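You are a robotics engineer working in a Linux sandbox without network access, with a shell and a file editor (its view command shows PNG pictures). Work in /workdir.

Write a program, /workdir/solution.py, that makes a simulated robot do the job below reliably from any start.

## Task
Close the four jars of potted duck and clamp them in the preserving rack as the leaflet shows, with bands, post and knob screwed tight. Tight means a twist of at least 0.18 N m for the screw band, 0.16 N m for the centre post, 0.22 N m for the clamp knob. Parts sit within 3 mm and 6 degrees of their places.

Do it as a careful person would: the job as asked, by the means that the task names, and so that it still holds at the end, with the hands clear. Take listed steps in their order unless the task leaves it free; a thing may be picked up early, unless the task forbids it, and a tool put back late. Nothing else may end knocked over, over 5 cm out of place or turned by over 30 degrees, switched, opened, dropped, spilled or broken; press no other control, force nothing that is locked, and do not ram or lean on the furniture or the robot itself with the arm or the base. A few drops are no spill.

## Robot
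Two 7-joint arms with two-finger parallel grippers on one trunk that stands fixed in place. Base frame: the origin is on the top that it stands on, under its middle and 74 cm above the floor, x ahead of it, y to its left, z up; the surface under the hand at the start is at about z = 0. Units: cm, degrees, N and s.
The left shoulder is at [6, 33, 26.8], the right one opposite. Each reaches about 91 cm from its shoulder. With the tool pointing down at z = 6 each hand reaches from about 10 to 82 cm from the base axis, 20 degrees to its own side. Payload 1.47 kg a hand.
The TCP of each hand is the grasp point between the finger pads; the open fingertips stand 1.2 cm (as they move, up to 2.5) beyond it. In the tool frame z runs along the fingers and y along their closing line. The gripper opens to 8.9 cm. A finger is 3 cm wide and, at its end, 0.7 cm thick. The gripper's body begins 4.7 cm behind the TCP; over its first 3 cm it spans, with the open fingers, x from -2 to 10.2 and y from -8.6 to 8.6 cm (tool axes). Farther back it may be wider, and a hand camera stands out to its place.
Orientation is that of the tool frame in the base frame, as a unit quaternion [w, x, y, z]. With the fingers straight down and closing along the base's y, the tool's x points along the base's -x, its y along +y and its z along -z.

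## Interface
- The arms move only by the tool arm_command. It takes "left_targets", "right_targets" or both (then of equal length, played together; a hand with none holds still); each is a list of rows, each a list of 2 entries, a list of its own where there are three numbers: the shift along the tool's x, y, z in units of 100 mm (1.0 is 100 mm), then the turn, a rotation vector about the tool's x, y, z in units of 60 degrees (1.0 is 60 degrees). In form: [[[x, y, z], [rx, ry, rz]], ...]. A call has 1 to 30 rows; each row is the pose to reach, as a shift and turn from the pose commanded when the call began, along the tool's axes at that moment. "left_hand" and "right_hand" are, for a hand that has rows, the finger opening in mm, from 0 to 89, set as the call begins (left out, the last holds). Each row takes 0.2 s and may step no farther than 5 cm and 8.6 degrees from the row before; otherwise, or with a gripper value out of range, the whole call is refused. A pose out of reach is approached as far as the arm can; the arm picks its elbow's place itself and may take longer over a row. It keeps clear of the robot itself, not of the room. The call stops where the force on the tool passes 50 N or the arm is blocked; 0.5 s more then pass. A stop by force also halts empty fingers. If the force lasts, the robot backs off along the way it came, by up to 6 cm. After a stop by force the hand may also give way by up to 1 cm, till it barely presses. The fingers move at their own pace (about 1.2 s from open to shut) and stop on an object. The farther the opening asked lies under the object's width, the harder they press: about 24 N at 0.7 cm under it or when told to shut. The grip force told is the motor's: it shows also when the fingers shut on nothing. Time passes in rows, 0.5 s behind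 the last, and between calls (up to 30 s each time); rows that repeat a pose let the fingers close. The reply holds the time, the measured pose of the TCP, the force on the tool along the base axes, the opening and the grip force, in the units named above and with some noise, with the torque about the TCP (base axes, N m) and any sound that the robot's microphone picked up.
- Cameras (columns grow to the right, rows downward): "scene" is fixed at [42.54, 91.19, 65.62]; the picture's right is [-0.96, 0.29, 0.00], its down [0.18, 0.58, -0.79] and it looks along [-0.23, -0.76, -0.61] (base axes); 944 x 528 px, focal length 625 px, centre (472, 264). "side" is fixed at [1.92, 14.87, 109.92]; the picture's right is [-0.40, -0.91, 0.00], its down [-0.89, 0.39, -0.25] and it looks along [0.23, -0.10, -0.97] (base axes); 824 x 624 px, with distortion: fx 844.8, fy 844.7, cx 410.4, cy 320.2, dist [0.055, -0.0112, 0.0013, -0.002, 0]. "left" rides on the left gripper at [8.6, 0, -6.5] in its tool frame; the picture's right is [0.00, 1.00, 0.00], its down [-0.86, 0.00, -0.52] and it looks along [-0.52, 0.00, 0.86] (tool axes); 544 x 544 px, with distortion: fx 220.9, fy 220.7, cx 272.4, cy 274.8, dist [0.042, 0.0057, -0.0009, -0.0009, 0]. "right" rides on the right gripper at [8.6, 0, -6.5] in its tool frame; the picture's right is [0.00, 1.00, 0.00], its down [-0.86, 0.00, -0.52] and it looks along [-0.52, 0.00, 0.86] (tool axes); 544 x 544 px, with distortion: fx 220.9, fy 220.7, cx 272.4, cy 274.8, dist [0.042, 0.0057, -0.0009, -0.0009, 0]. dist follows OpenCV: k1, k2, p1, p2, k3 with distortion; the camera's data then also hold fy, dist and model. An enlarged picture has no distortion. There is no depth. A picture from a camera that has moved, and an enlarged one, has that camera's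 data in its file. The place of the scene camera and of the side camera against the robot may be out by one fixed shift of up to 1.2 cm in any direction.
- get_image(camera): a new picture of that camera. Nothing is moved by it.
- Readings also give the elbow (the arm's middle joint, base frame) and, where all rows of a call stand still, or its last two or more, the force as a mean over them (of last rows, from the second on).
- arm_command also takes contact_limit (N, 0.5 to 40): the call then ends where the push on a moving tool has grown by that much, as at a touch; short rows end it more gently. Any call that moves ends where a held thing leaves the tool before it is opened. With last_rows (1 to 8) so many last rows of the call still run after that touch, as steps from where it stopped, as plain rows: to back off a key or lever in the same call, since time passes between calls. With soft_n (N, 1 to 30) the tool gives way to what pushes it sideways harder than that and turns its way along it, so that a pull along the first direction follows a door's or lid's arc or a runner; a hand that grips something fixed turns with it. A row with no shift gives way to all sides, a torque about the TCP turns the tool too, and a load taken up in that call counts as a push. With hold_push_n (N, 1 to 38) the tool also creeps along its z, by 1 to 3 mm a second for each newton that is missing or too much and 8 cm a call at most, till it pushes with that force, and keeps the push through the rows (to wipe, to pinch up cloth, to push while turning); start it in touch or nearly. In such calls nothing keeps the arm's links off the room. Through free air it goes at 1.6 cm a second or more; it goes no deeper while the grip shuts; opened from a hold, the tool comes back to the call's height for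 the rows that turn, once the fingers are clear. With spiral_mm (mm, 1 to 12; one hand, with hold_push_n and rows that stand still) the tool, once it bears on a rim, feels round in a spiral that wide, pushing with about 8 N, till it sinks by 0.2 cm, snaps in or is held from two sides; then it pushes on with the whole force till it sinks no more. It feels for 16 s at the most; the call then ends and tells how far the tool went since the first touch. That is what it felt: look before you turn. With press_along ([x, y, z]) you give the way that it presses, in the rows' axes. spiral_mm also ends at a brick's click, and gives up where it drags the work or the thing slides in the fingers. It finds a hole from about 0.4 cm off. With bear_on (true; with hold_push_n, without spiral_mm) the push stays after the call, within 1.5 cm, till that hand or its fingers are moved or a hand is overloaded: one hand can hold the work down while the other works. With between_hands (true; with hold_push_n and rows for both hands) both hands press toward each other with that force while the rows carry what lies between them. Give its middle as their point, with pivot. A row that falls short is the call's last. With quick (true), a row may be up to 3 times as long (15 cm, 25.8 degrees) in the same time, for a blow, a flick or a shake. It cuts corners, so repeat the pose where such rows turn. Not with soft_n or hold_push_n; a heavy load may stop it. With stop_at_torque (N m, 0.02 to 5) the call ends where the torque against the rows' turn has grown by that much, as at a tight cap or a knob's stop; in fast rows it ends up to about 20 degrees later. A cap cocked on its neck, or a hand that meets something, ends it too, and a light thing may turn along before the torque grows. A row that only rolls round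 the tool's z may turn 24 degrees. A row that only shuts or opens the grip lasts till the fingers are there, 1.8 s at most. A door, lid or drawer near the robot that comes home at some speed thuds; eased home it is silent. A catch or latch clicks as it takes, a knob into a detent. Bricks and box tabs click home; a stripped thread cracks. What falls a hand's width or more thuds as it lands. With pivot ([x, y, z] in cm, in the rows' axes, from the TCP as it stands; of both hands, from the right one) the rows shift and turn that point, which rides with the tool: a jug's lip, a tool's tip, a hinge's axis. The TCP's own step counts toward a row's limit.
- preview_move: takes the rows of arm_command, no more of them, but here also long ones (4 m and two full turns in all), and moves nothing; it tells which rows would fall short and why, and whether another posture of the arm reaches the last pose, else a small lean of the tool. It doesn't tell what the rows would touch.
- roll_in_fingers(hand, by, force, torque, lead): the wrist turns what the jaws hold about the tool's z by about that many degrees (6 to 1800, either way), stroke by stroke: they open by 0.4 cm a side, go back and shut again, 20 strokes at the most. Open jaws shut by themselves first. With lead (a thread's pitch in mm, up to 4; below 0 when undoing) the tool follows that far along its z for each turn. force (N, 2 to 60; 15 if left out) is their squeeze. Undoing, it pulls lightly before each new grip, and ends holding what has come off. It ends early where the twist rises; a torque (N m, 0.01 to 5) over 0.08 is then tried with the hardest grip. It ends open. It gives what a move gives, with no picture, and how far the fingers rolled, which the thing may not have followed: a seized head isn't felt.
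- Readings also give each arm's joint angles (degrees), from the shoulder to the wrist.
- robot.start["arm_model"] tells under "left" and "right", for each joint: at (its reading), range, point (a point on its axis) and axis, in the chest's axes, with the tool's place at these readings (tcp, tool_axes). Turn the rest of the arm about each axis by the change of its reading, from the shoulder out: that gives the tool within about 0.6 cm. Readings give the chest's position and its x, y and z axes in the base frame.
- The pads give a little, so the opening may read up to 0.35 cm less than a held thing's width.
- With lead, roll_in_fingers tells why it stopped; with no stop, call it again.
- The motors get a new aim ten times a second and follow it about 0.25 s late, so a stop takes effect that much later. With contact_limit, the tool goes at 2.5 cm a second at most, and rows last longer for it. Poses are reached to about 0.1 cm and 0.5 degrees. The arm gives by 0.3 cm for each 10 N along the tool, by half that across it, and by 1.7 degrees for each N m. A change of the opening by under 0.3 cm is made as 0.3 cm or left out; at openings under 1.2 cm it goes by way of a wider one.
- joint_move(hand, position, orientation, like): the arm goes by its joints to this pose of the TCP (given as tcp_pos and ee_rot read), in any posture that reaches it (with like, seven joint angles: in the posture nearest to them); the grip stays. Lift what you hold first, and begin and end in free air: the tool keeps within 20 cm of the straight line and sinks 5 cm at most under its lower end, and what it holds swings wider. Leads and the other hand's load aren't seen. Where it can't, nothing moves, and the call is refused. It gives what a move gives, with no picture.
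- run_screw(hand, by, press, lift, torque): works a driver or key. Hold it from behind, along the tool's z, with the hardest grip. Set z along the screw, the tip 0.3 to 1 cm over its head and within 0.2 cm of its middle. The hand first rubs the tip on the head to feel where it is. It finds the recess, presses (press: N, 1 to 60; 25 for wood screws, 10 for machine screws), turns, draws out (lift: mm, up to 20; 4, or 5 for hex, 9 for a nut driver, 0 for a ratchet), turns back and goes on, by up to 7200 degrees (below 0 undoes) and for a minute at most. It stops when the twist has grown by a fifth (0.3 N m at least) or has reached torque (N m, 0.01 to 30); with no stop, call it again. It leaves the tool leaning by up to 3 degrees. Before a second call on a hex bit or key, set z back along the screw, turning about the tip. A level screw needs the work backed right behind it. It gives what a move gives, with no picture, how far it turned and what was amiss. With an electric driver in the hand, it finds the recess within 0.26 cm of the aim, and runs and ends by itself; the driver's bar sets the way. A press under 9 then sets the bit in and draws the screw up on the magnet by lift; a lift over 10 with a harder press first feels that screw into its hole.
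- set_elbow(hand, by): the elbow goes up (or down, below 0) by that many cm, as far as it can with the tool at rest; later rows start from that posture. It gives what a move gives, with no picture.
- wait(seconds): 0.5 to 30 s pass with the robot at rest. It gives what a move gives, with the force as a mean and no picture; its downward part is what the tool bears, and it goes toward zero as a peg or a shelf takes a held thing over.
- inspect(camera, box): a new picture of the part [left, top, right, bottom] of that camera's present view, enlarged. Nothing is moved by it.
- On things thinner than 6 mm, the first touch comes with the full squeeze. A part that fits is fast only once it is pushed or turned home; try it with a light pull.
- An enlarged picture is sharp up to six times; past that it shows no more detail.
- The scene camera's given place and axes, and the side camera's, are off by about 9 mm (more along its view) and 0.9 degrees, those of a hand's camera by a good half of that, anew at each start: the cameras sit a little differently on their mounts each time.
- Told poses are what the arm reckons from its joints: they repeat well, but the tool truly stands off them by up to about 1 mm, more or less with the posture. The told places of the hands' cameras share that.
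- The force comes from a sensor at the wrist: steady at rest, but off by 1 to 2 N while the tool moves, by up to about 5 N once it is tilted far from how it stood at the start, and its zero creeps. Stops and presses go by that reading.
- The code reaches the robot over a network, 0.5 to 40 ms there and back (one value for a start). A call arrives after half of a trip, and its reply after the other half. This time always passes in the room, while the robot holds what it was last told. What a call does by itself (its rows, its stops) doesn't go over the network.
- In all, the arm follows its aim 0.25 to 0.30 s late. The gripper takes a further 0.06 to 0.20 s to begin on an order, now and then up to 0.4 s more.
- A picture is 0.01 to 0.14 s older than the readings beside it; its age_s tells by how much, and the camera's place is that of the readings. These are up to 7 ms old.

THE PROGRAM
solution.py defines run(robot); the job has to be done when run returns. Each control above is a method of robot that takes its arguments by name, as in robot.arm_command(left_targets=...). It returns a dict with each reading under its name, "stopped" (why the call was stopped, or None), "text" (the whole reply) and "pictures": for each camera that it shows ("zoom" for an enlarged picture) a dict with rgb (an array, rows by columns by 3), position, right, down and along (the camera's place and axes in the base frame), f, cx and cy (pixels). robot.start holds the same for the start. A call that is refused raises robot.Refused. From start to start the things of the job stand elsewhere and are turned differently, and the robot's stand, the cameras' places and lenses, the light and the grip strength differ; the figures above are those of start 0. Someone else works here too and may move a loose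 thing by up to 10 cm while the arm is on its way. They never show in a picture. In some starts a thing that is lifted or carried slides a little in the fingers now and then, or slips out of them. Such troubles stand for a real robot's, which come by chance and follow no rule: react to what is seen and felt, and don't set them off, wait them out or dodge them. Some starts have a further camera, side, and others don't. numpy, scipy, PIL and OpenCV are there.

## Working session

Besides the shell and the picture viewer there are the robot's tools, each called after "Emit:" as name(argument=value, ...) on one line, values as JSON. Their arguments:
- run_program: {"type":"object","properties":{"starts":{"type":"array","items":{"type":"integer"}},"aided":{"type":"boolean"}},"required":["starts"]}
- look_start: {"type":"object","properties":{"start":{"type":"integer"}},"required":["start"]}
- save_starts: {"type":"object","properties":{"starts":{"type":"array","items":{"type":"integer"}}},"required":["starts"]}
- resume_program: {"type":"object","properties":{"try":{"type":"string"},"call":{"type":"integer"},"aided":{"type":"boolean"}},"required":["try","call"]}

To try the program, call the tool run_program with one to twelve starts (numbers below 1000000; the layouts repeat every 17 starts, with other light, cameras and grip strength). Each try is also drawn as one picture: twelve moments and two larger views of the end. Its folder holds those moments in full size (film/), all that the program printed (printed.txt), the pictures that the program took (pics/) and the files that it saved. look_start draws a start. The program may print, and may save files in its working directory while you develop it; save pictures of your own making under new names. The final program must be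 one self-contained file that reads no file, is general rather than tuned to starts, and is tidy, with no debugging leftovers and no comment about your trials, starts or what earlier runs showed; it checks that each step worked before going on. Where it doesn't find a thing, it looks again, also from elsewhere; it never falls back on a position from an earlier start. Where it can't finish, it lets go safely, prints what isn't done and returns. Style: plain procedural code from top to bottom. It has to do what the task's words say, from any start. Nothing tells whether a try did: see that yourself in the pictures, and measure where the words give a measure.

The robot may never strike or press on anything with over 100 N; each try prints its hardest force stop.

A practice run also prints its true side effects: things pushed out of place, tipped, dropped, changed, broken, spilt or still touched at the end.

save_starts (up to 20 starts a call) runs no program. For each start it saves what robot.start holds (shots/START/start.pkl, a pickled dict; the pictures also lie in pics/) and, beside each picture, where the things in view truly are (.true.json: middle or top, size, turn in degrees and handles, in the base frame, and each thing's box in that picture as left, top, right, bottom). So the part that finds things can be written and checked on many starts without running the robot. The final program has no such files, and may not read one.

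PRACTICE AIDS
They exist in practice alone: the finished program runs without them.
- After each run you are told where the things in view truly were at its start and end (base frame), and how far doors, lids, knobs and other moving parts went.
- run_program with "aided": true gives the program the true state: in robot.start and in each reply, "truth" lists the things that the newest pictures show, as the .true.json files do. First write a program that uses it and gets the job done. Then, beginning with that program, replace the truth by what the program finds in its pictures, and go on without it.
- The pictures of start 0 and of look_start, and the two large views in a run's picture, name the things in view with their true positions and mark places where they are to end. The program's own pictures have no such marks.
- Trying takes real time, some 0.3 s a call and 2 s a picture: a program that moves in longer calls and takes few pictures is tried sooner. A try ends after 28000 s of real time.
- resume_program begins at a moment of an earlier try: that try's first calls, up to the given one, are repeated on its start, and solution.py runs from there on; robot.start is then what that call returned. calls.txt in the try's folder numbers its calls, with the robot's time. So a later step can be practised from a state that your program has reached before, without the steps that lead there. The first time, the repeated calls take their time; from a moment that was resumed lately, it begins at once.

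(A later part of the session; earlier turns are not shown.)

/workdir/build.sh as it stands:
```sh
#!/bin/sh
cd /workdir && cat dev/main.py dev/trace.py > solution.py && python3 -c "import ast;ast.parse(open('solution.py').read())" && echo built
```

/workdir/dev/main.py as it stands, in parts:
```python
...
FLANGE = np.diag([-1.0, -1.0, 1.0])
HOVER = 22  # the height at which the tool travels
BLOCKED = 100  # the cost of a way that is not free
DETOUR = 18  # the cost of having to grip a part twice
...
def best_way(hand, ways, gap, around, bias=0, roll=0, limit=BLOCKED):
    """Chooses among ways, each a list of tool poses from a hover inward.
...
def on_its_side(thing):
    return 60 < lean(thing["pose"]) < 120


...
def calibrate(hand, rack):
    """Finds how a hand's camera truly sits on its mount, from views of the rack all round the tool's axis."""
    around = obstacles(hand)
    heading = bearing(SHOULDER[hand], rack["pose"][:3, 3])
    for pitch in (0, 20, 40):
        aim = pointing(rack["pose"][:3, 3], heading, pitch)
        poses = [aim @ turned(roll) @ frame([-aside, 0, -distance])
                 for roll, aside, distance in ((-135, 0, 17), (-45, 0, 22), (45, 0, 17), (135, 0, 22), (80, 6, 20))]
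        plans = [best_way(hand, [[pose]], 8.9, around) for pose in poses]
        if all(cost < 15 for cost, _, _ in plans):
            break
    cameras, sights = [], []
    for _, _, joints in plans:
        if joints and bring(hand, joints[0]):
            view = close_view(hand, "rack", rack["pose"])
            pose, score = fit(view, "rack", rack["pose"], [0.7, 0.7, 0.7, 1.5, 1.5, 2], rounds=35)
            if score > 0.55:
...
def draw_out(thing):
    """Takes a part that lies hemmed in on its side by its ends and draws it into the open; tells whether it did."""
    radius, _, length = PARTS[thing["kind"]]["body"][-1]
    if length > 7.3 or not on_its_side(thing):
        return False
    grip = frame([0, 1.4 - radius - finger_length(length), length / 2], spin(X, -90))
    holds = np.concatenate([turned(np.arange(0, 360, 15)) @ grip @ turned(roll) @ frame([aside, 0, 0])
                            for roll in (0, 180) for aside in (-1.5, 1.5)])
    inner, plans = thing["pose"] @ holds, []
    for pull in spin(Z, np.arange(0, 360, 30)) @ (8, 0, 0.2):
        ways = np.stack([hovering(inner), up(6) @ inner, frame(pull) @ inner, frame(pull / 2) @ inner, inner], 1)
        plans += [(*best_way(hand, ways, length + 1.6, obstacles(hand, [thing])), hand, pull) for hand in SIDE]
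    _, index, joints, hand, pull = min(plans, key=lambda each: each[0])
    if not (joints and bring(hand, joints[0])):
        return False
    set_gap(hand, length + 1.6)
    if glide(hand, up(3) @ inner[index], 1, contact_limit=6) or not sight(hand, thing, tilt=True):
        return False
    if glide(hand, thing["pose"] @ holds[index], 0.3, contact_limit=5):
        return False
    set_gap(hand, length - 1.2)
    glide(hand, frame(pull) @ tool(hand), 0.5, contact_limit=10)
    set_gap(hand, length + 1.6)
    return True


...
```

```bash
cd /workdir; python - <<'EOF'
s=open('dev/main.py').read()
s=s.replace('HOVER = 22  # the height at which the tool travels\n','WIDEST = 8.9  # the gripper\'s full opening\nHOVER = 22  # the height at which the tool travels\n')
assert s.count('best_way(hand, [[pose]], 8.9, around)')==1
s=s.replace('best_way(hand, [[pose]], 8.9, around)','best_way(hand, [[pose]], WIDEST, around)')
assert s.count('if length > 7.3 or not on_its_side(thing):')==1
s=s.replace('if length > 7.3 or not on_its_side(thing):','if length + 1.6 > WIDEST or not on_its_side(thing):')
open('dev/main.py','w').write(s)
EOF
cp dev/main.py solution.py; cp dev/main.py dev/main_043.py; diff dev/main_032.py solution.py; python -m pyflakes solution.py 2>&1 | head; awk 'length>120' solution.py | wc -l; wc -l solution.py; grep -n 'open(\|pickle\|truth\|imwrite' solution.py; python dev/t_draw2.py | sed -n '1p;19p' | cut -c1-120
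```

```text
26a27
> WIDEST = 8.9  # the gripper's full opening
104c105
<                  entry=1.1, rest=0.7, tight=0.22, sure=0.6),
---
>                  entry=1.1, rest=0.5, tight=0.22, sure=0.6),
728a730,733
> def on_its_side(thing):
>     return 60 < lean(thing["pose"]) < 120
> 
> 
778c783
<     forget(*[thing for thing in known(kind) if 60 < lean(thing["pose"]) < 120])
---
>     forget(*filter(on_its_side, known(kind)))
797c802
<         plans = [best_way(hand, [[pose]], 8.9, around) for pose in poses]
---
>         plans = [best_way(hand, [[pose]], WIDEST, around) for pose in poses]
1087a1093,1118
> def draw_out(thing):
>     """Takes a part that lies hemmed in on its side by its ends and draws it into the open; tells whether it did."""
>     radius, _, length = PARTS[thing["kind"]]["body"][-1]
>     if length + 1.6 > WIDEST or not on_its_side(thing):
>         return False
>     grip = frame([0, 1.4 - radius - finger_length(length), length / 2], spin(X, -90))
>     holds = np.concatenate([turned(np.arange(0, 360, 15)) @ grip @ turned(roll) @ frame([aside, 0, 0])
>                             for roll in (0, 180) for aside in (-1.5, 1.5)])
>     inner, plans = thing["pose"] @ holds, []
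>     for pull in spin(Z, np.arange(0, 360, 30)) @ (8, 0, 0.2):
>         ways = np.stack([hovering(inner), up(6) @ inner, frame(pull) @ inner, frame(pull / 2) @ inner, inner], 1)
>         plans += [(*best_way(hand, ways, length + 1.6, obstacles(hand, [thing])), hand, pull) for hand in SIDE]
>     _, index, joints, hand, pull = min(plans, key=lambda each: each[0])
>     if not (joints and bring(hand, joints[0])):
>         return False
>     set_gap(hand, length + 1.6)
>     if glide(hand, up(3) @ inner[index], 1, contact_limit=6) or not sight(hand, thing, tilt=True):
>         return False
>     if glide(hand, thing["pose"] @ holds[index], 0.3, contact_limit=5):
>         return False
>     set_gap(hand, length - 1.2)
>     glide(hand, frame(pull) @ tool(hand), 0.5, contact_limit=10)
>     set_gap(hand, length + 1.6)
>     return True
> 
> 
1113c1144
<     seated = goal[Z, 3] + part["rest"] + 0.3
---
>     seated = goal[Z, 3] + part["rest"]
1116c1147
<         if held_pose(hand)[Z, 3] < seated:
---
>         if held_pose(hand)[Z, 3] < seated + 0.2:
1119c1150
<     return held_pose(hand)[Z, 3] < seated
---
>     return held_pose(hand)[Z, 3] < seated + 0.3
1205c1236
<             if thing:
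---
>             if thing and not draw_out(thing):
python3.13: No module named pyflakes
0
1467 solution.py
left [-4.  -6.9  0.2] [15.2 25.3  3.2] lean 45 [  90.  -52.  -53.  149.  -11.  107. -136.] 7.012243774444484
jar -80 0 left [ 4.  -6.9  0.2] [ 7.7 23.4  5.8] lean 45 [ 84. -34.  -4. 152.  -1. 107.   2.] 1.2764253811223418
```

Emit:
run_program(starts=[173,174,175,176,177,178,179,180,181,182,183,184])

```text
start 173: the program ran to its end; ended at 1689 s after 794 calls; force stops 0; side effects: none; picture: runs/043_start173/film.png
truly, at the start (base frame, cm): preserving rack middle [39.5, 10.3, 1.0], turned -90.0 degrees; potted duck jar middle [23.8, 40.3, 4.5], turned -37.0 degrees; glass lid middle [26.2, -6.0, 1.6], turned -90.0 degrees; potted duck jar middle [34.3, 36.3, 4.5], turned -134.0 degrees; glass lid middle [15.6, -4.7, 0.7], turned 48.0 degrees; potted duck jar middle [45.6, 36.2, 4.1], turned 70.0 degrees; glass lid middle [23.2, -21.9, 1.6], turned 93.0 degrees; potted duck jar middle [41.7, 26.9, 4.5], turned -32.0 degrees; glass lid middle [8.9, -14.1, 0.7], turned -125.0 degrees; hold-down cross middle [43.8, -11.0, 1.8], turned -90.0 degrees; screw band middle [33.2, -6.0, 2.0], turned 90.0 degrees; screw band middle [30.6, -32.2, 2.0], turned 55.0 degrees; screw band middle [33.2, -21.6, 2.0], turned 90.0 degrees; screw band middle [40.9, -30.7, 2.0], turned 34.0 degrees; centre post middle [37.5, 46.8, 6.4], turned 97.0 degrees; clamp knob middle [52.0, -30.1, 1.1], turned 62.0 degrees
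truly, at the end (base frame, cm): preserving rack middle [39.4, 10.5, 1.0], turned -91.0 degrees; potted duck jar middle [43.6, 6.1, 4.2], turned -169.0 degrees; glass lid middle [43.9, 14.7, 7.9], turned 49.0 degrees; potted duck jar middle [35.1, 6.3, 4.2], turned 105.0 degrees; glass lid middle [35.3, 14.8, 7.9], turned 19.0 degrees; potted duck jar middle [43.9, 14.7, 4.2], turned 57.0 degrees; glass lid middle [35.1, 6.3, 7.9], turned 108.0 degrees; potted duck jar middle [35.3, 14.9, 4.2], turned -105.0 degrees; hold-down cross middle [39.5, 10.5, 9.7], turned 178.0 degrees; screw band middle [35.1, 6.3, 7.7], turned 114.0 degrees; screw band middle [43.6, 6.1, 7.7], turned -82.0 degrees; screw band middle [35.3, 14.9, 7.7], turned -108.0 degrees; screw band middle [43.9, 14.7, 7.7], turned 93.0 degrees; centre post middle [39.4, 10.5, 6.2], turned -24.0 degrees; clamp knob middle [39.4, 10.5, 11.6], turned -87.0 degrees; blue tea towel middle [32.4, -48.9, 2.7], its own corners [[21.8, -41.9, 0.1], [35.3, -49.3, 0.1], [46.4, -47.5, 0.4], [23.0, -46.0, 3.8]], 15% lying open

start 174: the program ran to its end; ended at 1689 s after 808 calls; force stops 0; side effects: none; picture: runs/043_start174/film.png
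truly, at the start (base frame, cm): preserving rack middle [35.2, 15.9, 1.0], turned -97.0 degrees; potted duck jar middle [32.0, 43.9, 4.5], turned -101.0 degrees; glass lid middle [26.2, -1.0, 1.6], turned -90.0 degrees; potted duck jar middle [32.8, 58.4, 4.1], turned -108.0 degrees; glass lid middle [24.1, -11.6, 1.6], turned -137.0 degrees; potted duck jar middle [29.7, 34.9, 4.5], turned 2.0 degrees; glass lid middle [18.7, -0.7, 0.7], turned 10.0 degrees; potted duck jar middle [41.4, 32.0, 4.5], turned -127.0 degrees; glass lid middle [14.9, -21.4, 0.7], turned -144.0 degrees; hold-down cross middle [43.8, -6.0, 1.8], turned -90.0 degrees; screw band middle [48.8, -24.2, 2.0], turned 58.0 degrees; screw band middle [33.2, -8.8, 2.0], turned 90.0 degrees; screw band middle [33.2, -16.6, 2.0], turned 90.0 degrees; screw band middle [31.3, -28.8, 1.8], turned -154.0 degrees; centre post middle [39.8, 53.0, 6.4], turned 90.0 degrees; clamp knob middle [43.9, -16.5, 2.0], turned 153.0 degrees
truly, at the end (base frame, cm): preserving rack middle [35.1, 15.9, 1.0], turned -97.0 degrees; potted duck jar middle [31.4, 20.8, 4.2], turned 16.0 degrees; glass lid middle [30.3, 12.1, 7.9], turned 146.0 degrees; potted duck jar middle [38.8, 11.2, 4.2], turned -80.0 degrees; glass lid middle [40.1, 19.7, 7.9], turned 7.0 degrees; potted duck jar middle [30.4, 12.1, 4.2], turned -166.0 degrees; glass lid middle [31.4, 20.8, 7.9], turned -23.0 degrees; potted duck jar middle [40.0, 19.6, 4.2], turned 129.0 degrees; glass lid middle [38.7, 11.2, 7.9], turned 46.0 degrees; hold-down cross middle [35.1, 15.9, 9.7], turned -97.0 degrees; screw band middle [40.0, 19.6, 7.7], turned 67.0 degrees; screw band middle [30.4, 12.1, 7.7], turned 98.0 degrees; screw band middle [31.4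, 20.8, 7.7], turned 141.0 degrees; screw band middle [38.8, 11.2, 7.7], turned -100.0 degrees; centre post middle [35.1, 15.9, 6.2], turned -123.0 degrees; clamp knob middle [35.1, 15.9, 11.6], turned -178.0 degrees

start 175: the program ran to its end; ended at 1725 s after 812 calls; force stops 0; side effects: none; picture: runs/043_start175/film.png
truly, at the start (base frame, cm): preserving rack middle [36.5, 22.2, 1.0], turned -83.0 degrees; potted duck jar middle [39.5, 51.0, 4.5], turned -167.0 degrees; glass lid middle [16.7, -5.5, 0.7], turned -43.0 degrees; potted duck jar middle [28.4, 46.6, 4.5], turned 160.0 degrees; glass lid middle [26.3, -12.1, 1.6], turned -171.0 degrees; potted duck jar middle [28.7, 60.0, 4.5], turned -179.0 degrees; glass lid middle [6.4, -13.7, 0.7], turned 103.0 degrees; potted duck jar middle [37.5, 40.5, 4.5], turned -130.0 degrees; glass lid middle [10.8, 5.1, 0.7], turned 127.0 degrees; hold-down cross middle [43.8, -1.0, 1.8], turned -90.0 degrees; screw band middle [32.6, 5.9, 2.0], turned -95.0 degrees; screw band middle [51.8, -12.4, 1.7], turned 67.0 degrees; screw band middle [33.2, -11.6, 2.0], turned 90.0 degrees; screw band middle [46.4, -22.7, 2.0], turned -103.0 degrees; centre post middle [39.8, 58.0, 6.4], turned 90.0 degrees; clamp knob middle [35.9, -20.2, 2.0], turned 154.0 degrees
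truly, at the end (base frame, cm): preserving rack middle [36.5, 22.1, 1.0], turned -83.0 degrees; potted duck jar middle [32.8, 17.4, 4.2], turned 6.0 degrees; glass lid middle [40.2, 26.9, 7.9], turned -94.0 degrees; potted duck jar middle [41.3, 18.5, 4.2], turned 81.0 degrees; glass lid middle [31.8, 26.0, 7.9], turned -89.0 degrees; potted duck jar middle [31.7, 26.0, 4.2], turned -66.0 degrees; glass lid middle [41.2, 18.4, 7.9], turned -141.0 degrees; potted duck jar middle [40.2, 27.0, 4.2], turned -106.0 degrees; glass lid middle [32.7, 17.4, 7.9], turned 59.0 degrees; hold-down cross middle [36.5, 22.2, 9.7], turned -174.0 degrees; screw band middle [41.3, 18.5, 7.7], turned -89.0 degrees; screw band middle [32.8, 17.4, 7.7], turned -82.0 degrees; screw band middle [40.2, 27.0, 7.7], turned 79.0 degrees; screw band middle [31.7, 26.0, 7.7], turned 110.0 degrees; centre post middle [36.5, 22.1, 6.2], turned 99.0 degrees; clamp knob middle [36.5, 22.1, 11.6], turned 80.0 degrees

start 176: the program ran to its end; ended at 1754 s after 842 calls; force stops 0; side effects: none; picture: runs/043_start176/film.png
truly, at the start (base frame, cm): preserving rack middle [33.8, 10.2, 1.0], turned -85.0 degrees; potted duck jar middle [26.0, 48.7, 4.5], turned 31.0 degrees; glass lid middle [21.9, -5.8, 1.2], turned -82.0 degrees; potted duck jar middle [25.1, 30.3, 4.5], turned 94.0 degrees; glass lid middle [25.8, -22.8, 1.6], turned -156.0 degrees; potted duck jar middle [46.5, 27.9, 4.2], turned -165.0 degrees; glass lid middle [8.3, -16.9, 0.7], turned 79.0 degrees; potted duck jar middle [34.4, 27.8, 4.5], turned 142.0 degrees; glass lid middle [15.8, -24.8, 0.7], turned -35.0 degrees; hold-down cross middle [43.8, -11.0, 1.8], turned -90.0 degrees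; screw band middle [33.2, -6.0, 2.0], turned 90.0 degrees; screw band middle [33.2, -13.8, 2.0], turned 90.0 degrees; screw band middle [48.6, -33.5, 1.7], turned -5.0 degrees; screw band middle [33.2, -29.4, 2.0], turned 90.0 degrees; centre post middle [39.8, 48.0, 6.4], turned 90.0 degrees; clamp knob middle [40.5, -29.1, 2.0], turned 118.0 degrees
truly, at the end (base frame, cm): preserving rack middle [33.8, 10.2, 1.0], turned -86.0 degrees; potted duck jar middle [37.7, 14.8, 4.2], turned -127.0 degrees; glass lid middle [29.1, 14.2, 7.9], turned 150.0 degrees; potted duck jar middle [29.9, 5.6, 4.2], turned -123.0 degrees; glass lid middle [37.7, 14.8, 7.9], turned 32.0 degrees; potted duck jar middle [29.1, 14.2, 4.2], turned 35.0 degrees; glass lid middle [30.0, 5.6, 7.9], turned -112.0 degrees; potted duck jar middle [38.5, 6.3, 4.2], turned 152.0 degrees; glass lid middle [38.5, 6.3, 7.9], turned -119.0 degrees; hold-down cross middle [33.8, 10.2, 9.7], turned -176.0 degrees; screw band middle [29.1, 14.2, 7.7], turned -89.0 degrees; screw band middle [29.9, 5.6, 7.7], turned 167.0 degrees; screw band middle [38.5, 6.3, 7.7], turned 71.0 degrees; screw band middle [37.7, 14.8, 7.7], turned 177.0 degrees; centre post middle [33.8, 10.2, 6.2], turned -157.0 degrees; clamp knob middle [33.8, 10.2, 11.6], turned -65.0 degrees

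start 177: the program ran to its end; ended at 1650 s after 800 calls; force stops 0; side effects: none; picture: runs/043_start177/film.png
truly, at the start (base frame, cm): preserving rack middle [40.2, 23.6, 1.0], turned -178.0 degrees; potted duck jar middle [29.0, 63.1, 4.2], turned 62.0 degrees; glass lid middle [25.8, -4.0, 1.6], turned 39.0 degrees; potted duck jar middle [28.7, 49.3, 4.5], turned 16.0 degrees; glass lid middle [8.4, -16.3, 0.7], turned -138.0 degrees; potted duck jar middle [38.8, 51.0, 4.5], turned -70.0 degrees; glass lid middle [11.4, 0.8, 0.7], turned 14.0 degrees; potted duck jar middle [36.2, 40.6, 4.5], turned 58.0 degrees; glass lid middle [25.9, -15.5, 1.6], turned 129.0 degrees; hold-down cross middle [43.8, -1.0, 1.8], turned -90.0 degrees; screw band middle [33.2, 4.0, 2.0], turned 90.0 degrees; screw band middle [33.2, -3.8, 2.0], turned 90.0 degrees; screw band middle [33.2, -11.6, 2.0], turned 90.0 degrees; screw band middle [50.0, -20.5, 2.0], turned 90.0 degrees; centre post middle [39.8, 58.0, 6.4], turned 90.0 degrees; clamp knob middle [42.1, -12.0, 2.0], turned 134.0 degrees
truly, at the end (base frame, cm): preserving rack middle [40.2, 23.7, 1.0], turned -178.0 degrees; potted duck jar middle [35.7, 27.9, 4.2], turned 143.0 degrees; glass lid middle [44.4, 28.1, 7.9], turned 42.0 degrees; potted duck jar middle [44.6, 19.6, 4.2], turned -40.0 degrees; glass lid middle [44.5, 19.6, 7.9], turned 61.0 degrees; potted duck jar middle [36.1, 19.2, 4.2], turned -51.0 degrees; glass lid middle [36.0, 19.2, 7.9], turned 137.0 degrees; potted duck jar middle [44.4, 28.1, 4.2], turned 91.0 degrees; glass lid middle [35.7, 27.9, 7.9], turned 87.0 degrees; hold-down cross middle [40.2, 23.8, 9.7], turned 1.0 degrees; screw band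 middle [36.1, 19.2, 7.7], turned -1.0 degrees; screw band middle [44.6, 19.6, 7.7], turned 28.0 degrees; screw band middle [44.4, 28.1, 7.7], turned -62.0 degrees; screw band middle [35.7, 27.9, 7.7], turned 104.0 degrees; centre post middle [40.2, 23.7, 6.2], turned -84.0 degrees; clamp knob middle [40.2, 23.7, 11.6], turned 150.0 degrees

start 178: the program ran to its end; ended at 1758 s after 859 calls; force stops 0; side effects: none; picture: runs/043_start178/film.png
truly, at the start (base frame, cm): preserving rack middle [33.6, 10.7, 1.0], turned -91.0 degrees; potted duck jar middle [24.8, 39.5, 4.5], turned -159.0 degrees; glass lid middle [26.2, -6.0, 1.6], turned -90.0 degrees; potted duck jar middle [26.6, 27.9, 4.5], turned 97.0 degrees; glass lid middle [23.3, -13.1, 1.6], turned 147.0 degrees; potted duck jar middle [42.9, 40.6, 4.5], turned -64.0 degrees; glass lid middle [11.9, -15.2, 0.7], turned -120.0 degrees; potted duck jar middle [40.7, 28.1, 4.5], turned -8.0 degrees; glass lid middle [13.9, -4.8, 0.7], turned 172.0 degrees; hold-down cross middle [43.8, -11.0, 1.8], turned -90.0 degrees; screw band middle [33.2, -6.0, 2.0], turned 90.0 degrees; screw band middle [33.2, -13.8, 2.0], turned 90.0 degrees; screw band middle [33.2, -21.6, 2.0], turned 90.0 degrees; screw band middle [33.2, -29.4, 2.0], turned 90.0 degrees; centre post middle [39.8, 48.0, 6.4], turned 90.0 degrees; clamp knob middle [39.5, -31.7, 2.0], turned 177.0 degrees
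truly, at the end (base frame, cm): preserving rack middle [33.6, 10.7, 1.0], turned -91.0 degrees; potted duck jar middle [37.8, 6.4, 4.2], turned 75.0 degrees; glass lid middle [38.0, 15.0, 7.9], turned 169.0 degrees; potted duck jar middle [38.0, 15.0, 4.2], turned 11.0 degrees; glass lid middle [29.5, 15.2, 7.9], turned 42.0 degrees; potted duck jar middle [29.2, 6.5, 4.2], turned -48.0 degrees; glass lid middle [37.8, 6.4, 7.9], turned 83.0 degrees; potted duck jar middle [29.4, 15.2, 4.2], turned 138.0 degrees; glass lid middle [29.1, 6.4, 7.9], turned -6.0 degrees; hold-down cross middle [33.6, 10.7, 9.7], turned -92.0 degrees; screw band middle [29.2, 6.5, 7.7], turned -3.0 degrees; screw band middle [37.8, 6.4, 7.7], turned 49.0 degrees; screw band middle [29.4, 15.2, 7.7], turned 131.0 degrees; screw band middle [38.0, 15.0, 7.7], turned 164.0 degrees; centre post middle [33.6, 10.7, 6.2], turned -42.0 degrees; clamp knob middle [33.6, 10.7, 11.6], turned 123.0 degrees

start 179: the program ran to its end; ended at 1667 s after 804 calls; force stops 0; side effects: none; picture: runs/043_start179/film.png
truly, at the start (base frame, cm): preserving rack middle [36.7, 6.4, 1.0], turned -92.0 degrees; potted duck jar middle [21.2, 35.4, 4.2], turned 10.0 degrees; glass lid middle [22.3, -20.2, 1.4], turned 108.0 degrees; potted duck jar middle [31.6, 32.6, 4.5], turned 5.0 degrees; glass lid middle [15.3, -9.7, 0.7], turned -18.0 degrees; potted duck jar middle [42.4, 34.4, 4.5], turned -32.0 degrees; glass lid middle [26.2, -26.6, 1.6], turned -90.0 degrees; potted duck jar middle [43.7, 25.6, 4.5], turned -117.0 degrees; glass lid middle [22.1, -35.2, 1.3], turned 171.0 degrees; hold-down cross middle [43.8, -16.0, 1.8], turned -90.0 degrees; screw band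 middle [33.2, -11.0, 2.0], turned 90.0 degrees; screw band middle [33.2, -18.8, 2.0], turned 90.0 degrees; screw band middle [33.2, -26.6, 2.0], turned 90.0 degrees; screw band middle [33.2, -34.4, 2.0], turned 90.0 degrees; centre post middle [39.8, 43.0, 6.4], turned 90.0 degrees; clamp knob middle [43.3, -35.5, 2.0], turned 161.0 degrees
truly, at the end (base frame, cm): preserving rack middle [36.7, 6.4, 1.0], turned -92.0 degrees; potted duck jar middle [40.8, 2.0, 4.2], turned -138.0 degrees; glass lid middle [32.6, 10.8, 7.9], turned -8.0 degrees; potted duck jar middle [32.2, 2.3, 4.2], turned -143.0 degrees; glass lid middle [32.2, 2.3, 7.9], turned -110.0 degrees; potted duck jar middle [32.6, 10.8, 4.2], turned -108.0 degrees; glass lid middle [41.0, 10.6, 7.9], turned 78.0 degrees; potted duck jar middle [41.1, 10.6, 4.2], turned 96.0 degrees; glass lid middle [40.8, 1.9, 7.9], turned 19.0 degrees; hold-down cross middle [36.6, 6.3, 9.7], turned 177.0 degrees; screw band middle [32.6, 10.8, 7.7], turned -95.0 degrees; screw band middle [32.2, 2.3, 7.7], turned 73.0 degrees; screw band middle [41.1, 10.6, 7.7], turned -121.0 degrees; screw band middle [40.8, 2.0, 7.7], turned -64.0 degrees; centre post middle [36.7, 6.4, 6.2], turned 74.0 degrees; clamp knob middle [36.7, 6.4, 11.6], turned 50.0 degrees

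start 180: the program ran to its end; ended at 1653 s after 786 calls; force stops 0; side effects: none; picture: runs/043_start180/film.png
truly, at the start (base frame, cm): preserving rack middle [35.4, 12.8, 1.0], turned 82.0 degrees; potted duck jar middle [25.2, 39.8, 4.5], turned 163.0 degrees; glass lid middle [26.2, -6.0, 1.6], turned -90.0 degrees; potted duck jar middle [24.8, 30.6, 4.5], turned -111.0 degrees; glass lid middle [15.2, -9.8, 0.7], turned 62.0 degrees; potted duck jar middle [38.4, 41.3, 4.5], turned -69.0 degrees; glass lid middle [18.2, -18.2, 0.7], turned 42.0 degrees; potted duck jar middle [46.3, 33.3, 4.1], turned 16.0 degrees; glass lid middle [17.0, -28.7, 0.7], turned -179.0 degrees; hold-down cross middle [43.8, -11.0, 1.8], turned -90.0 degrees; screw band middle [33.2, -6.0, 2.0], turned 90.0 degrees; screw band middle [42.8, -23.9, 2.0], turned -159.0 degrees; screw band middle [34.1, -23.5, 2.0], turned -61.0 degrees; screw band middle [36.3, -32.7, 2.0], turned -154.0 degrees; centre post middle [39.3, 48.3, 6.4], turned 91.0 degrees; clamp knob middle [52.2, -27.9, 1.1], turned 76.0 degrees
truly, at the end (base frame, cm): preserving rack middle [35.4, 12.9, 1.0], turned 82.0 degrees; potted duck jar middle [39.0, 8.1, 4.2], turned 6.0 degrees; glass lid middle [40.3, 16.4, 7.9], turned -154.0 degrees; potted duck jar middle [30.6, 9.2, 4.2], turned 49.0 degrees; glass lid middle [31.8, 17.7, 7.9], turned -37.0 degrees; potted duck jar middle [40.3, 16.5, 4.2], turned 78.0 degrees; glass lid middle [30.5, 9.2, 7.9], turned 62.0 degrees; potted duck jar middle [31.8, 17.7, 4.2], turned -67.0 degrees; glass lid middle [39.1, 8.0, 7.9], turned 104.0 degrees; hold-down cross middle [35.4, 12.8, 9.7], turned -9.0 degrees; screw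 band middle [39.0, 8.1, 7.7], turned 68.0 degrees; screw band middle [40.3, 16.5, 7.7], turned 163.0 degrees; screw band middle [31.8, 17.7, 7.7], turned 93.0 degrees; screw band middle [30.6, 9.2, 7.7], turned 155.0 degrees; centre post middle [35.4, 12.9, 6.2], turned -18.0 degrees; clamp knob middle [35.4, 12.9, 11.6], turned -74.0 degrees

start 181: the program ran to its end; ended at 1674 s after 805 calls; force stops 0; side effects: none; picture: runs/043_start181/film.png
truly, at the start (base frame, cm): preserving rack middle [33.4, 10.7, 1.0], turned -96.0 degrees; potted duck jar middle [24.0, 47.8, 4.5], turned 78.0 degrees; glass lid middle [26.1, -8.5, 1.6], turned 174.0 degrees; potted duck jar middle [46.8, 38.5, 4.1], turned -179.0 degrees; glass lid middle [17.1, -19.5, 0.7], turned 30.0 degrees; potted duck jar middle [32.7, 50.4, 4.5], turned 150.0 degrees; glass lid middle [24.9, -28.7, 1.6], turned 180.0 degrees; potted duck jar middle [21.1, 35.5, 4.2], turned -170.0 degrees; glass lid middle [11.7, -6.7, 0.7], turned 96.0 degrees; hold-down cross middle [51.3, -25.4, 1.8], turned 167.0 degrees; screw band middle [33.2, -6.0, 2.0], turned 90.0 degrees; screw band middle [33.2, -13.8, 2.0], turned 90.0 degrees; screw band middle [33.2, -21.6, 2.0], turned 90.0 degrees; screw band middle [37.6, -32.5, 2.0], turned 149.0 degrees; centre post middle [40.6, 47.0, 6.4], turned 85.0 degrees; clamp knob middle [39.1, -25.0, 2.0], turned 0.0 degrees
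truly, at the end (base frame, cm): preserving rack middle [33.4, 10.7, 1.0], turned -97.0 degrees; potted duck jar middle [28.6, 7.1, 4.2], turned 149.0 degrees; glass lid middle [38.2, 14.5, 7.9], turned 110.0 degrees; potted duck jar middle [29.7, 15.6, 4.2], turned -79.0 degrees; glass lid middle [37.2, 6.0, 7.9], turned -127.0 degrees; potted duck jar middle [38.2, 14.6, 4.2], turned -94.0 degrees; glass lid middle [29.6, 15.5, 7.9], turned 9.0 degrees; potted duck jar middle [37.2, 6.0, 4.2], turned 44.0 degrees; glass lid middle [28.6, 7.0, 7.9], turned -162.0 degrees; hold-down cross middle [33.4, 10.8, 9.7], turned 173.0 degrees; screw band middle [37.2, 6.0, 7.7], turned 36.0 degrees; screw band middle [28.6, 7.1, 7.7], turned -29.0 degrees; screw band middle [38.2, 14.6, 7.7], turned 153.0 degrees; screw band middle [29.7, 15.6, 7.7], turned 169.0 degrees; centre post middle [33.4, 10.7, 6.2], turned 122.0 degrees; clamp knob middle [33.4, 10.7, 11.6], turned 114.0 degrees

start 182: the program ran to its end; ended at 1832 s after 847 calls; force stops 0; side effects: none; picture: runs/043_start182/film.png
truly, at the start (base frame, cm): preserving rack middle [31.0, 36.0, 1.0], turned -89.0 degrees; potted duck jar middle [38.9, 66.3, 4.5], turned -150.0 degrees; glass lid middle [21.2, 19.0, 1.6], turned -90.0 degrees; potted duck jar middle [25.3, 74.7, 4.5], turned -65.0 degrees; glass lid middle [20.1, 4.9, 1.6], turned 37.0 degrees; potted duck jar middle [41.9, 75.1, 4.1], turned -42.0 degrees; glass lid middle [1.1, 18.1, 0.7], turned 156.0 degrees; potted duck jar middle [22.2, 52.7, 4.5], turned 160.0 degrees; glass lid middle [10.8, 3.6, 0.7], turned 2.0 degrees; hold-down cross middle [38.8, 14.0, 1.8], turned -90.0 degrees; screw band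 middle [28.2, 19.0, 2.0], turned 90.0 degrees; screw band middle [28.2, 11.2, 2.0], turned 90.0 degrees; screw band middle [28.2, 3.4, 2.0], turned 90.0 degrees; screw band middle [29.7, -4.3, 2.0], turned 35.0 degrees; centre post middle [34.8, 73.0, 6.4], turned 90.0 degrees; clamp knob middle [46.8, -7.6, 1.1], turned -14.0 degrees
truly, at the end (base frame, cm): preserving rack middle [30.9, 36.0, 1.0], turned -89.0 degrees; potted duck jar middle [26.7, 40.3, 4.2], turned -116.0 degrees; glass lid middle [26.7, 40.3, 7.9], turned -163.0 degrees; potted duck jar middle [26.7, 31.7, 4.2], turned 80.0 degrees; glass lid middle [35.3, 40.4, 7.9], turned -166.0 degrees; potted duck jar middle [35.3, 40.3, 4.2], turned -129.0 degrees; glass lid middle [35.2, 31.8, 7.9], turned -153.0 degrees; potted duck jar middle [35.3, 31.8, 4.2], turned -143.0 degrees; glass lid middle [26.7, 31.7, 7.9], turned -73.0 degrees; hold-down cross middle [30.9, 36.1, 9.7], turned -90.0 degrees; screw band middle [26.7, 31.7, 7.7], turned -105.0 degrees; screw band middle [35.3, 31.8, 7.7], turned -151.0 degrees; screw band middle [26.7, 40.3, 7.7], turned -51.0 degrees; screw band middle [35.3, 40.3, 7.7], turned -147.0 degrees; centre post middle [30.9, 36.0, 6.2], turned -172.0 degrees; clamp knob middle [30.9, 36.0, 11.6], turned 150.0 degrees

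start 183: the program ran to its end; ended at 2262 s after 1177 calls; force stops 0; side effects: none; picture: runs/043_start183/film.png
truly, at the start (base frame, cm): preserving rack middle [34.2, 13.5, 1.0], turned -96.0 degrees; potted duck jar middle [21.0, 42.7, 4.1], turned -40.0 degrees; glass lid middle [23.3, -13.2, 1.6], turned -6.0 degrees; potted duck jar middle [24.5, 31.6, 4.5], turned -141.0 degrees; glass lid middle [2.8, -9.8, 0.7], turned 72.0 degrees; potted duck jar middle [35.9, 37.8, 4.5], turned 77.0 degrees; glass lid middle [12.9, -23.9, 0.7], turned 13.0 degrees; potted duck jar middle [34.1, 52.9, 4.2], turned -81.0 degrees; glass lid middle [26.2, -29.4, 1.6], turned -90.0 degrees; hold-down cross middle [43.8, -11.0, 1.8], turned -90.0 degrees; screw band middle [33.2, -6.0, 2.0], turned 90.0 degrees; screw band middle [47.6, -22.6, 2.0], turned -118.0 degrees; screw band middle [36.1, -24.4, 2.0], turned 106.0 degrees; screw band middle [33.3, -33.8, 1.8], turned 160.0 degrees; centre post middle [39.8, 48.0, 6.4], turned 90.0 degrees; clamp knob middle [44.7, -29.6, 2.0], turned -16.0 degrees
truly, at the end (base frame, cm): preserving rack middle [34.2, 13.5, 1.0], turned -96.0 degrees; potted duck jar middle [38.0, 8.8, 4.2], turned 154.0 degrees; glass lid middle [39.0, 17.3, 7.9], turned 21.0 degrees; potted duck jar middle [29.5, 9.6, 4.2], turned -8.0 degrees; glass lid middle [29.5, 9.6, 7.9], turned 111.0 degrees; potted duck jar middle [39.0, 17.3, 4.2], turned 107.0 degrees; glass lid middle [38.0, 8.8, 7.9], turned -94.0 degrees; potted duck jar middle [30.5, 18.3, 4.2], turned -26.0 degrees; glass lid middle [30.5, 18.3, 7.9], turned 131.0 degrees; hold-down cross middle [34.3, 13.5, 9.7], turned 83.0 degrees; screw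 band middle [29.5, 9.6, 7.7], turned 49.0 degrees; screw band middle [39.0, 17.3, 7.7], turned 145.0 degrees; screw band middle [30.5, 18.3, 7.7], turned -98.0 degrees; screw band middle [38.0, 8.8, 7.7], turned -126.0 degrees; centre post middle [34.2, 13.5, 6.2], turned -49.0 degrees; clamp knob middle [34.2, 13.5, 11.6], turned 159.0 degrees

start 184: the program ran to its end; ended at 1690 s after 810 calls; force stops 0; side effects: none; picture: runs/043_start184/film.png
truly, at the start (base frame, cm): preserving rack middle [35.4, 22.8, 1.0], turned 12.0 degrees; potted duck jar middle [30.1, 42.8, 4.5], turned -172.0 degrees; glass lid middle [22.2, 1.5, 1.3], turned -4.0 degrees; potted duck jar middle [21.4, 43.3, 4.2], turned -173.0 degrees; glass lid middle [16.8, -8.6, 0.7], turned 166.0 degrees; potted duck jar middle [43.1, 48.5, 4.5], turned -166.0 degrees; glass lid middle [25.8, -5.3, 1.6], turned 17.0 degrees; potted duck jar middle [34.0, 61.2, 4.5], turned -166.0 degrees; glass lid middle [13.0, -18.0, 0.7], turned -75.0 degrees; hold-down cross middle [43.8, -1.0, 1.8], turned -90.0 degrees; screw band middle [33.2, 4.0, 2.0], turned 90.0 degrees; screw band middle [50.2, -17.3, 2.0], turned -51.0 degrees; screw band middle [33.2, -11.6, 2.0], turned 90.0 degrees; screw band middle [33.2, -19.4, 2.0], turned 90.0 degrees; centre post middle [39.8, 58.0, 6.4], turned 90.0 degrees; clamp knob middle [42.1, -17.4, 2.0], turned 140.0 degrees
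truly, at the end (base frame, cm): preserving rack middle [35.3, 22.8, 1.0], turned 12.0 degrees; potted duck jar middle [31.9, 17.7, 4.2], turned -141.0 degrees; glass lid middle [30.1, 26.2, 7.9], turned 96.0 degrees; potted duck jar middle [40.4, 19.4, 4.2], turned 20.0 degrees; glass lid middle [31.8, 17.7, 7.9], turned -73.0 degrees; potted duck jar middle [38.6, 27.8, 4.2], turned 88.0 degrees; glass lid middle [38.5, 27.8, 7.9], turned -75.0 degrees; potted duck jar middle [30.2, 26.1, 4.2], turned 27.0 degrees; glass lid middle [40.4, 19.4, 7.9], turned 134.0 degrees; hold-down cross middle [35.4, 22.7, 9.7], turned 102.0 degrees; screw band middle [40.4, 19.4, 7.7], turned -81.0 degrees; screw band middle [38.6, 27.8, 7.7], turned -12.0 degrees; screw band middle [30.2, 26.1, 7.7], turned -24.0 degrees; screw band middle [31.9, 17.7, 7.7], turned 176.0 degrees; centre post middle [35.3, 22.8, 6.2], turned -167.0 degrees; clamp knob middle [35.3, 22.8, 11.6], turned 38.0 degrees
```

```bash
cd /workdir; cmp solution.py dev/main_043.py && echo same; wc -c runs/043_*/printed.txt | head -13; python - <<'EOF'
import glob,json,numpy as np
# searches show as runs of six enlarged pictures from one place, after the first survey
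for d in sorted(glob.glob('runs/043_*')):
    C=[l.split() for l in open(d+'/calls.txt') if l.split()[0].isdigit()]
    runs=[];n=0
    for c in C+[['0','0','s','x']]:
        if c[3]=='inspect': n+=1; last=c
        else:
            if n>=6: runs.append((int(last[0])-n+1,round(float(last[1]))))
            n=0
    first=next(float(c[1]) for c in C if c[3]=='arm_command' and float(c[1])>120)
    print(d[-3:],[r for r in runs if r[1]>first+8])
EOF
```

```text
same
0 runs/043_start173/printed.txt
0 runs/043_start174/printed.txt
0 runs/043_start175/printed.txt
0 runs/043_start176/printed.txt
0 runs/043_start177/printed.txt
0 runs/043_start178/printed.txt
0 runs/043_start179/printed.txt
0 runs/043_start180/printed.txt
0 runs/043_start181/printed.txt
0 runs/043_start182/printed.txt
0 runs/043_start183/printed.txt
0 runs/043_start184/printed.txt
0 total
173 []
174 [(209, 437)]
175 []
176 [(147, 213), (244, 480), (256, 518), (269, 550)]
177 []
178 [(407, 820)]
179 [(276, 564)]
180 []
181 []
182 [(265, 564), (326, 692)]
183 [(139, 211), (171, 263), (181, 283), (190, 303), (207, 330), (218, 349), (231, 355), (239, 382), (252, 399), (261, 415), (273, 428), (285, 458), (299, 480), (316, 508), (329, 529), (345, 536), (353, 564), (367, 581), (376, 595), (388, 597), (398, 630), (411, 649), (428, 672), (440, 689), (454, 696), (462, 720), (477, 738), (488, 751), (806, 1457)]
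184 [(128, 183)]
```

View /workdir/runs/043_start183/film.png

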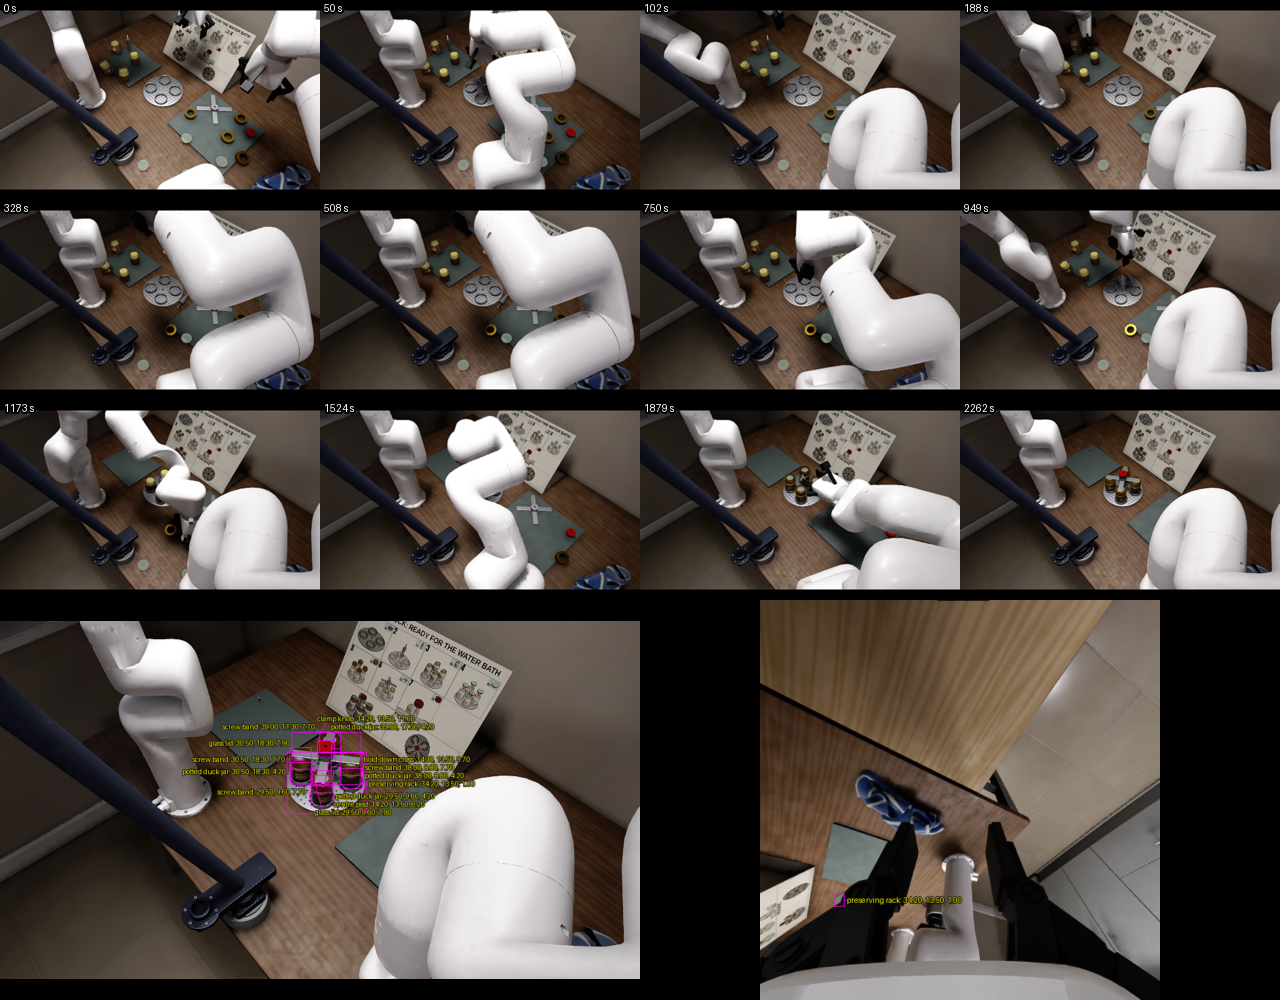

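```bash
cd /workdir; sed -n '126,175p;486,520p' runs/043_start183/calls.txt | awk '{printf "%s:%s:%s ", $1,int($2),substr($4,1,3)}'; echo; python - <<'EOF'
import cv2,numpy as np
fs=['runs/043_start183/film/'+f for f in sorted(__import__('os').listdir('runs/043_start183/film'))]
print(fs[3:7])
ims=[cv2.imread(f) for f in (fs[3],fs[4],fs[6])]
print(ims[0].shape)
h,w=ims[0].shape[:2]
cv2.imwrite('v/p183.png',np.hstack([cv2.resize(i[int(.03*h):int(.75*h),int(.2*w):int(.75*w)],None,fx=430/(.55*w),fy=430/(.55*w)) for i in ims]))
EOF
cat > /tmp/probe.py <<'EOF'
def run(robot):
    print([l for l in robot.start["text"].split("\n") if not l.startswith(("left", "right", "chest"))])
    for cam in ("scene", "left"):
        r = robot.get_image(camera=cam)
        print(cam, [{k: v for k, v in t.items() if k != "box"} for t in r.get("truth", []) if "post" in t["name"]])
EOF
cp /tmp/probe.py solution.py
```

```text
126:176:joi 127:177:arm 128:177:ins 129:181:arm 130:181:ins 131:182:arm 132:188:arm 133:190:arm 134:191:arm 135:193:arm 136:193:ins 137:196:joi 138:197:arm 139:197:ins 140:197:ins 141:197:ins 142:197:ins 143:197:ins 144:197:ins 145:207:ins 146:208:ins 147:208:ins 148:209:ins 149:209:ins 150:209:ins 151:210:ins 152:210:ins 153:214:joi 154:216:arm 155:216:ins 156:222:arm 157:223:ins 158:224:arm 159:227:arm 160:229:arm 161:230:arm 162:232:arm 163:232:ins 164:235:joi 165:242:arm 166:246:arm 167:247:arm 168:249:arm 169:250:arm 170:251:arm 171:251:ins 172:251:ins 173:251:ins 174:251:ins 175:251:ins 486:738:ins 487:740:joi 488:740:ins 489:740:ins 490:740:ins 491:740:ins 492:740:ins 493:740:ins 494:749:ins 495:750:ins 496:750:ins 497:750:ins 498:751:ins 499:754:joi 500:757:joi 501:759:joi 502:762:joi 503:764:arm 504:764:ins 505:770:arm 506:770:ins 507:771:arm 508:777:arm 509:779:arm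 510:780:arm 511:782:arm 512:782:ins 513:784:arm 514:785:arm 515:787:arm 516:789:arm 517:791:arm 518:793:arm 519:794:arm 520:796:arm 
['runs/043_start183/film/03_188s.png', 'runs/043_start183/film/04_328s.png', 'runs/043_start183/film/05_508s.png', 'runs/043_start183/film/06_750s.png']
(400, 640, 3)
```

Emit:
resume_program(try="043_start183", call=171, aided=true)

```text
start 183: the program ran to its end; ended at 252 s after 2 calls; force stops 0; side effects: none; picture: runs/044_start183/film.png
truly, at the start (base frame, cm): preserving rack middle [34.2, 13.5, 1.0], turned -96.0 degrees; potted duck jar middle [21.0, 42.7, 4.1], turned -40.0 degrees; glass lid middle [23.3, -13.2, 1.6], turned -6.0 degrees; potted duck jar middle [24.5, 31.6, 4.5], turned -141.0 degrees; glass lid middle [2.8, -9.8, 0.7], turned 72.0 degrees; potted duck jar middle [35.9, 37.8, 4.5], turned 77.0 degrees; glass lid middle [12.9, -23.9, 0.7], turned 13.0 degrees; potted duck jar middle [34.1, 52.9, 4.2], turned -81.0 degrees; glass lid middle [26.2, -29.4, 1.6], turned -90.0 degrees; hold-down cross middle [43.8, -11.0, 1.8], turned -90.0 degrees; screw band middle [33.2, -6.0, 2.0], turned 90.0 degrees; screw band middle [47.6, -22.6, 2.0], turned -118.0 degrees; screw band middle [36.1, -24.4, 2.0], turned 106.0 degrees; screw band middle [33.3, -33.8, 1.8], turned 160.0 degrees; centre post middle [39.8, 48.0, 6.4], turned 90.0 degrees; clamp knob middle [44.7, -29.6, 2.0], turned -16.0 degrees
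truly, at the end (base frame, cm): preserving rack middle [34.2, 13.5, 1.0], turned -96.0 degrees; potted duck jar middle [21.0, 42.7, 4.1], turned -40.0 degrees; glass lid middle [23.3, -13.2, 1.6], turned -6.0 degrees; potted duck jar middle [24.5, 31.6, 4.5], turned -141.0 degrees; glass lid middle [2.8, -9.8, 0.7], turned 72.0 degrees; potted duck jar middle [35.9, 37.8, 4.5], turned 77.0 degrees; glass lid middle [12.9, -23.9, 0.7], turned 13.0 degrees; potted duck jar middle [34.1, 52.9, 4.2], turned -81.0 degrees; glass lid middle [26.2, -29.4, 1.6], turned -90.0 degrees; hold-down cross middle [43.8, -11.0, 1.8], turned -90.0 degrees; screw band middle [21.2, -6.0, 1.6], turned -1.0 degrees; screw band middle [47.6, -22.6, 2.0], turned -118.0 degrees; screw band middle [36.1, -24.4, 2.0], turned 106.0 degrees; screw band middle [33.3, -33.8, 1.8], turned 160.0 degrees; centre post middle [36.8, 2.1, 1.3], turned -61.0 degrees; clamp knob middle [44.7, -29.6, 2.0], turned -16.0 degrees
['3.08 times; it has an f, cx and cy of its own']
scene [{'name': 'centre post', 'centre': [36.8, 2.1, 1.3], 'size': [2.5, 2.5, 11.0], 'yaw': -61.0, 'tilt': 85, 'foot_top_z': [-0.7, 3.3]}]
left [{'name': 'centre post', 'centre': [36.8, 2.1, 1.3], 'size': [2.5, 2.5, 11.0], 'yaw': -61.0, 'tilt': 85, 'foot_top_z': [-0.7, 3.3]}]
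```

```bash
cd /workdir; cp dev/main_043.py solution.py; echo restored
```

```text
restored
```

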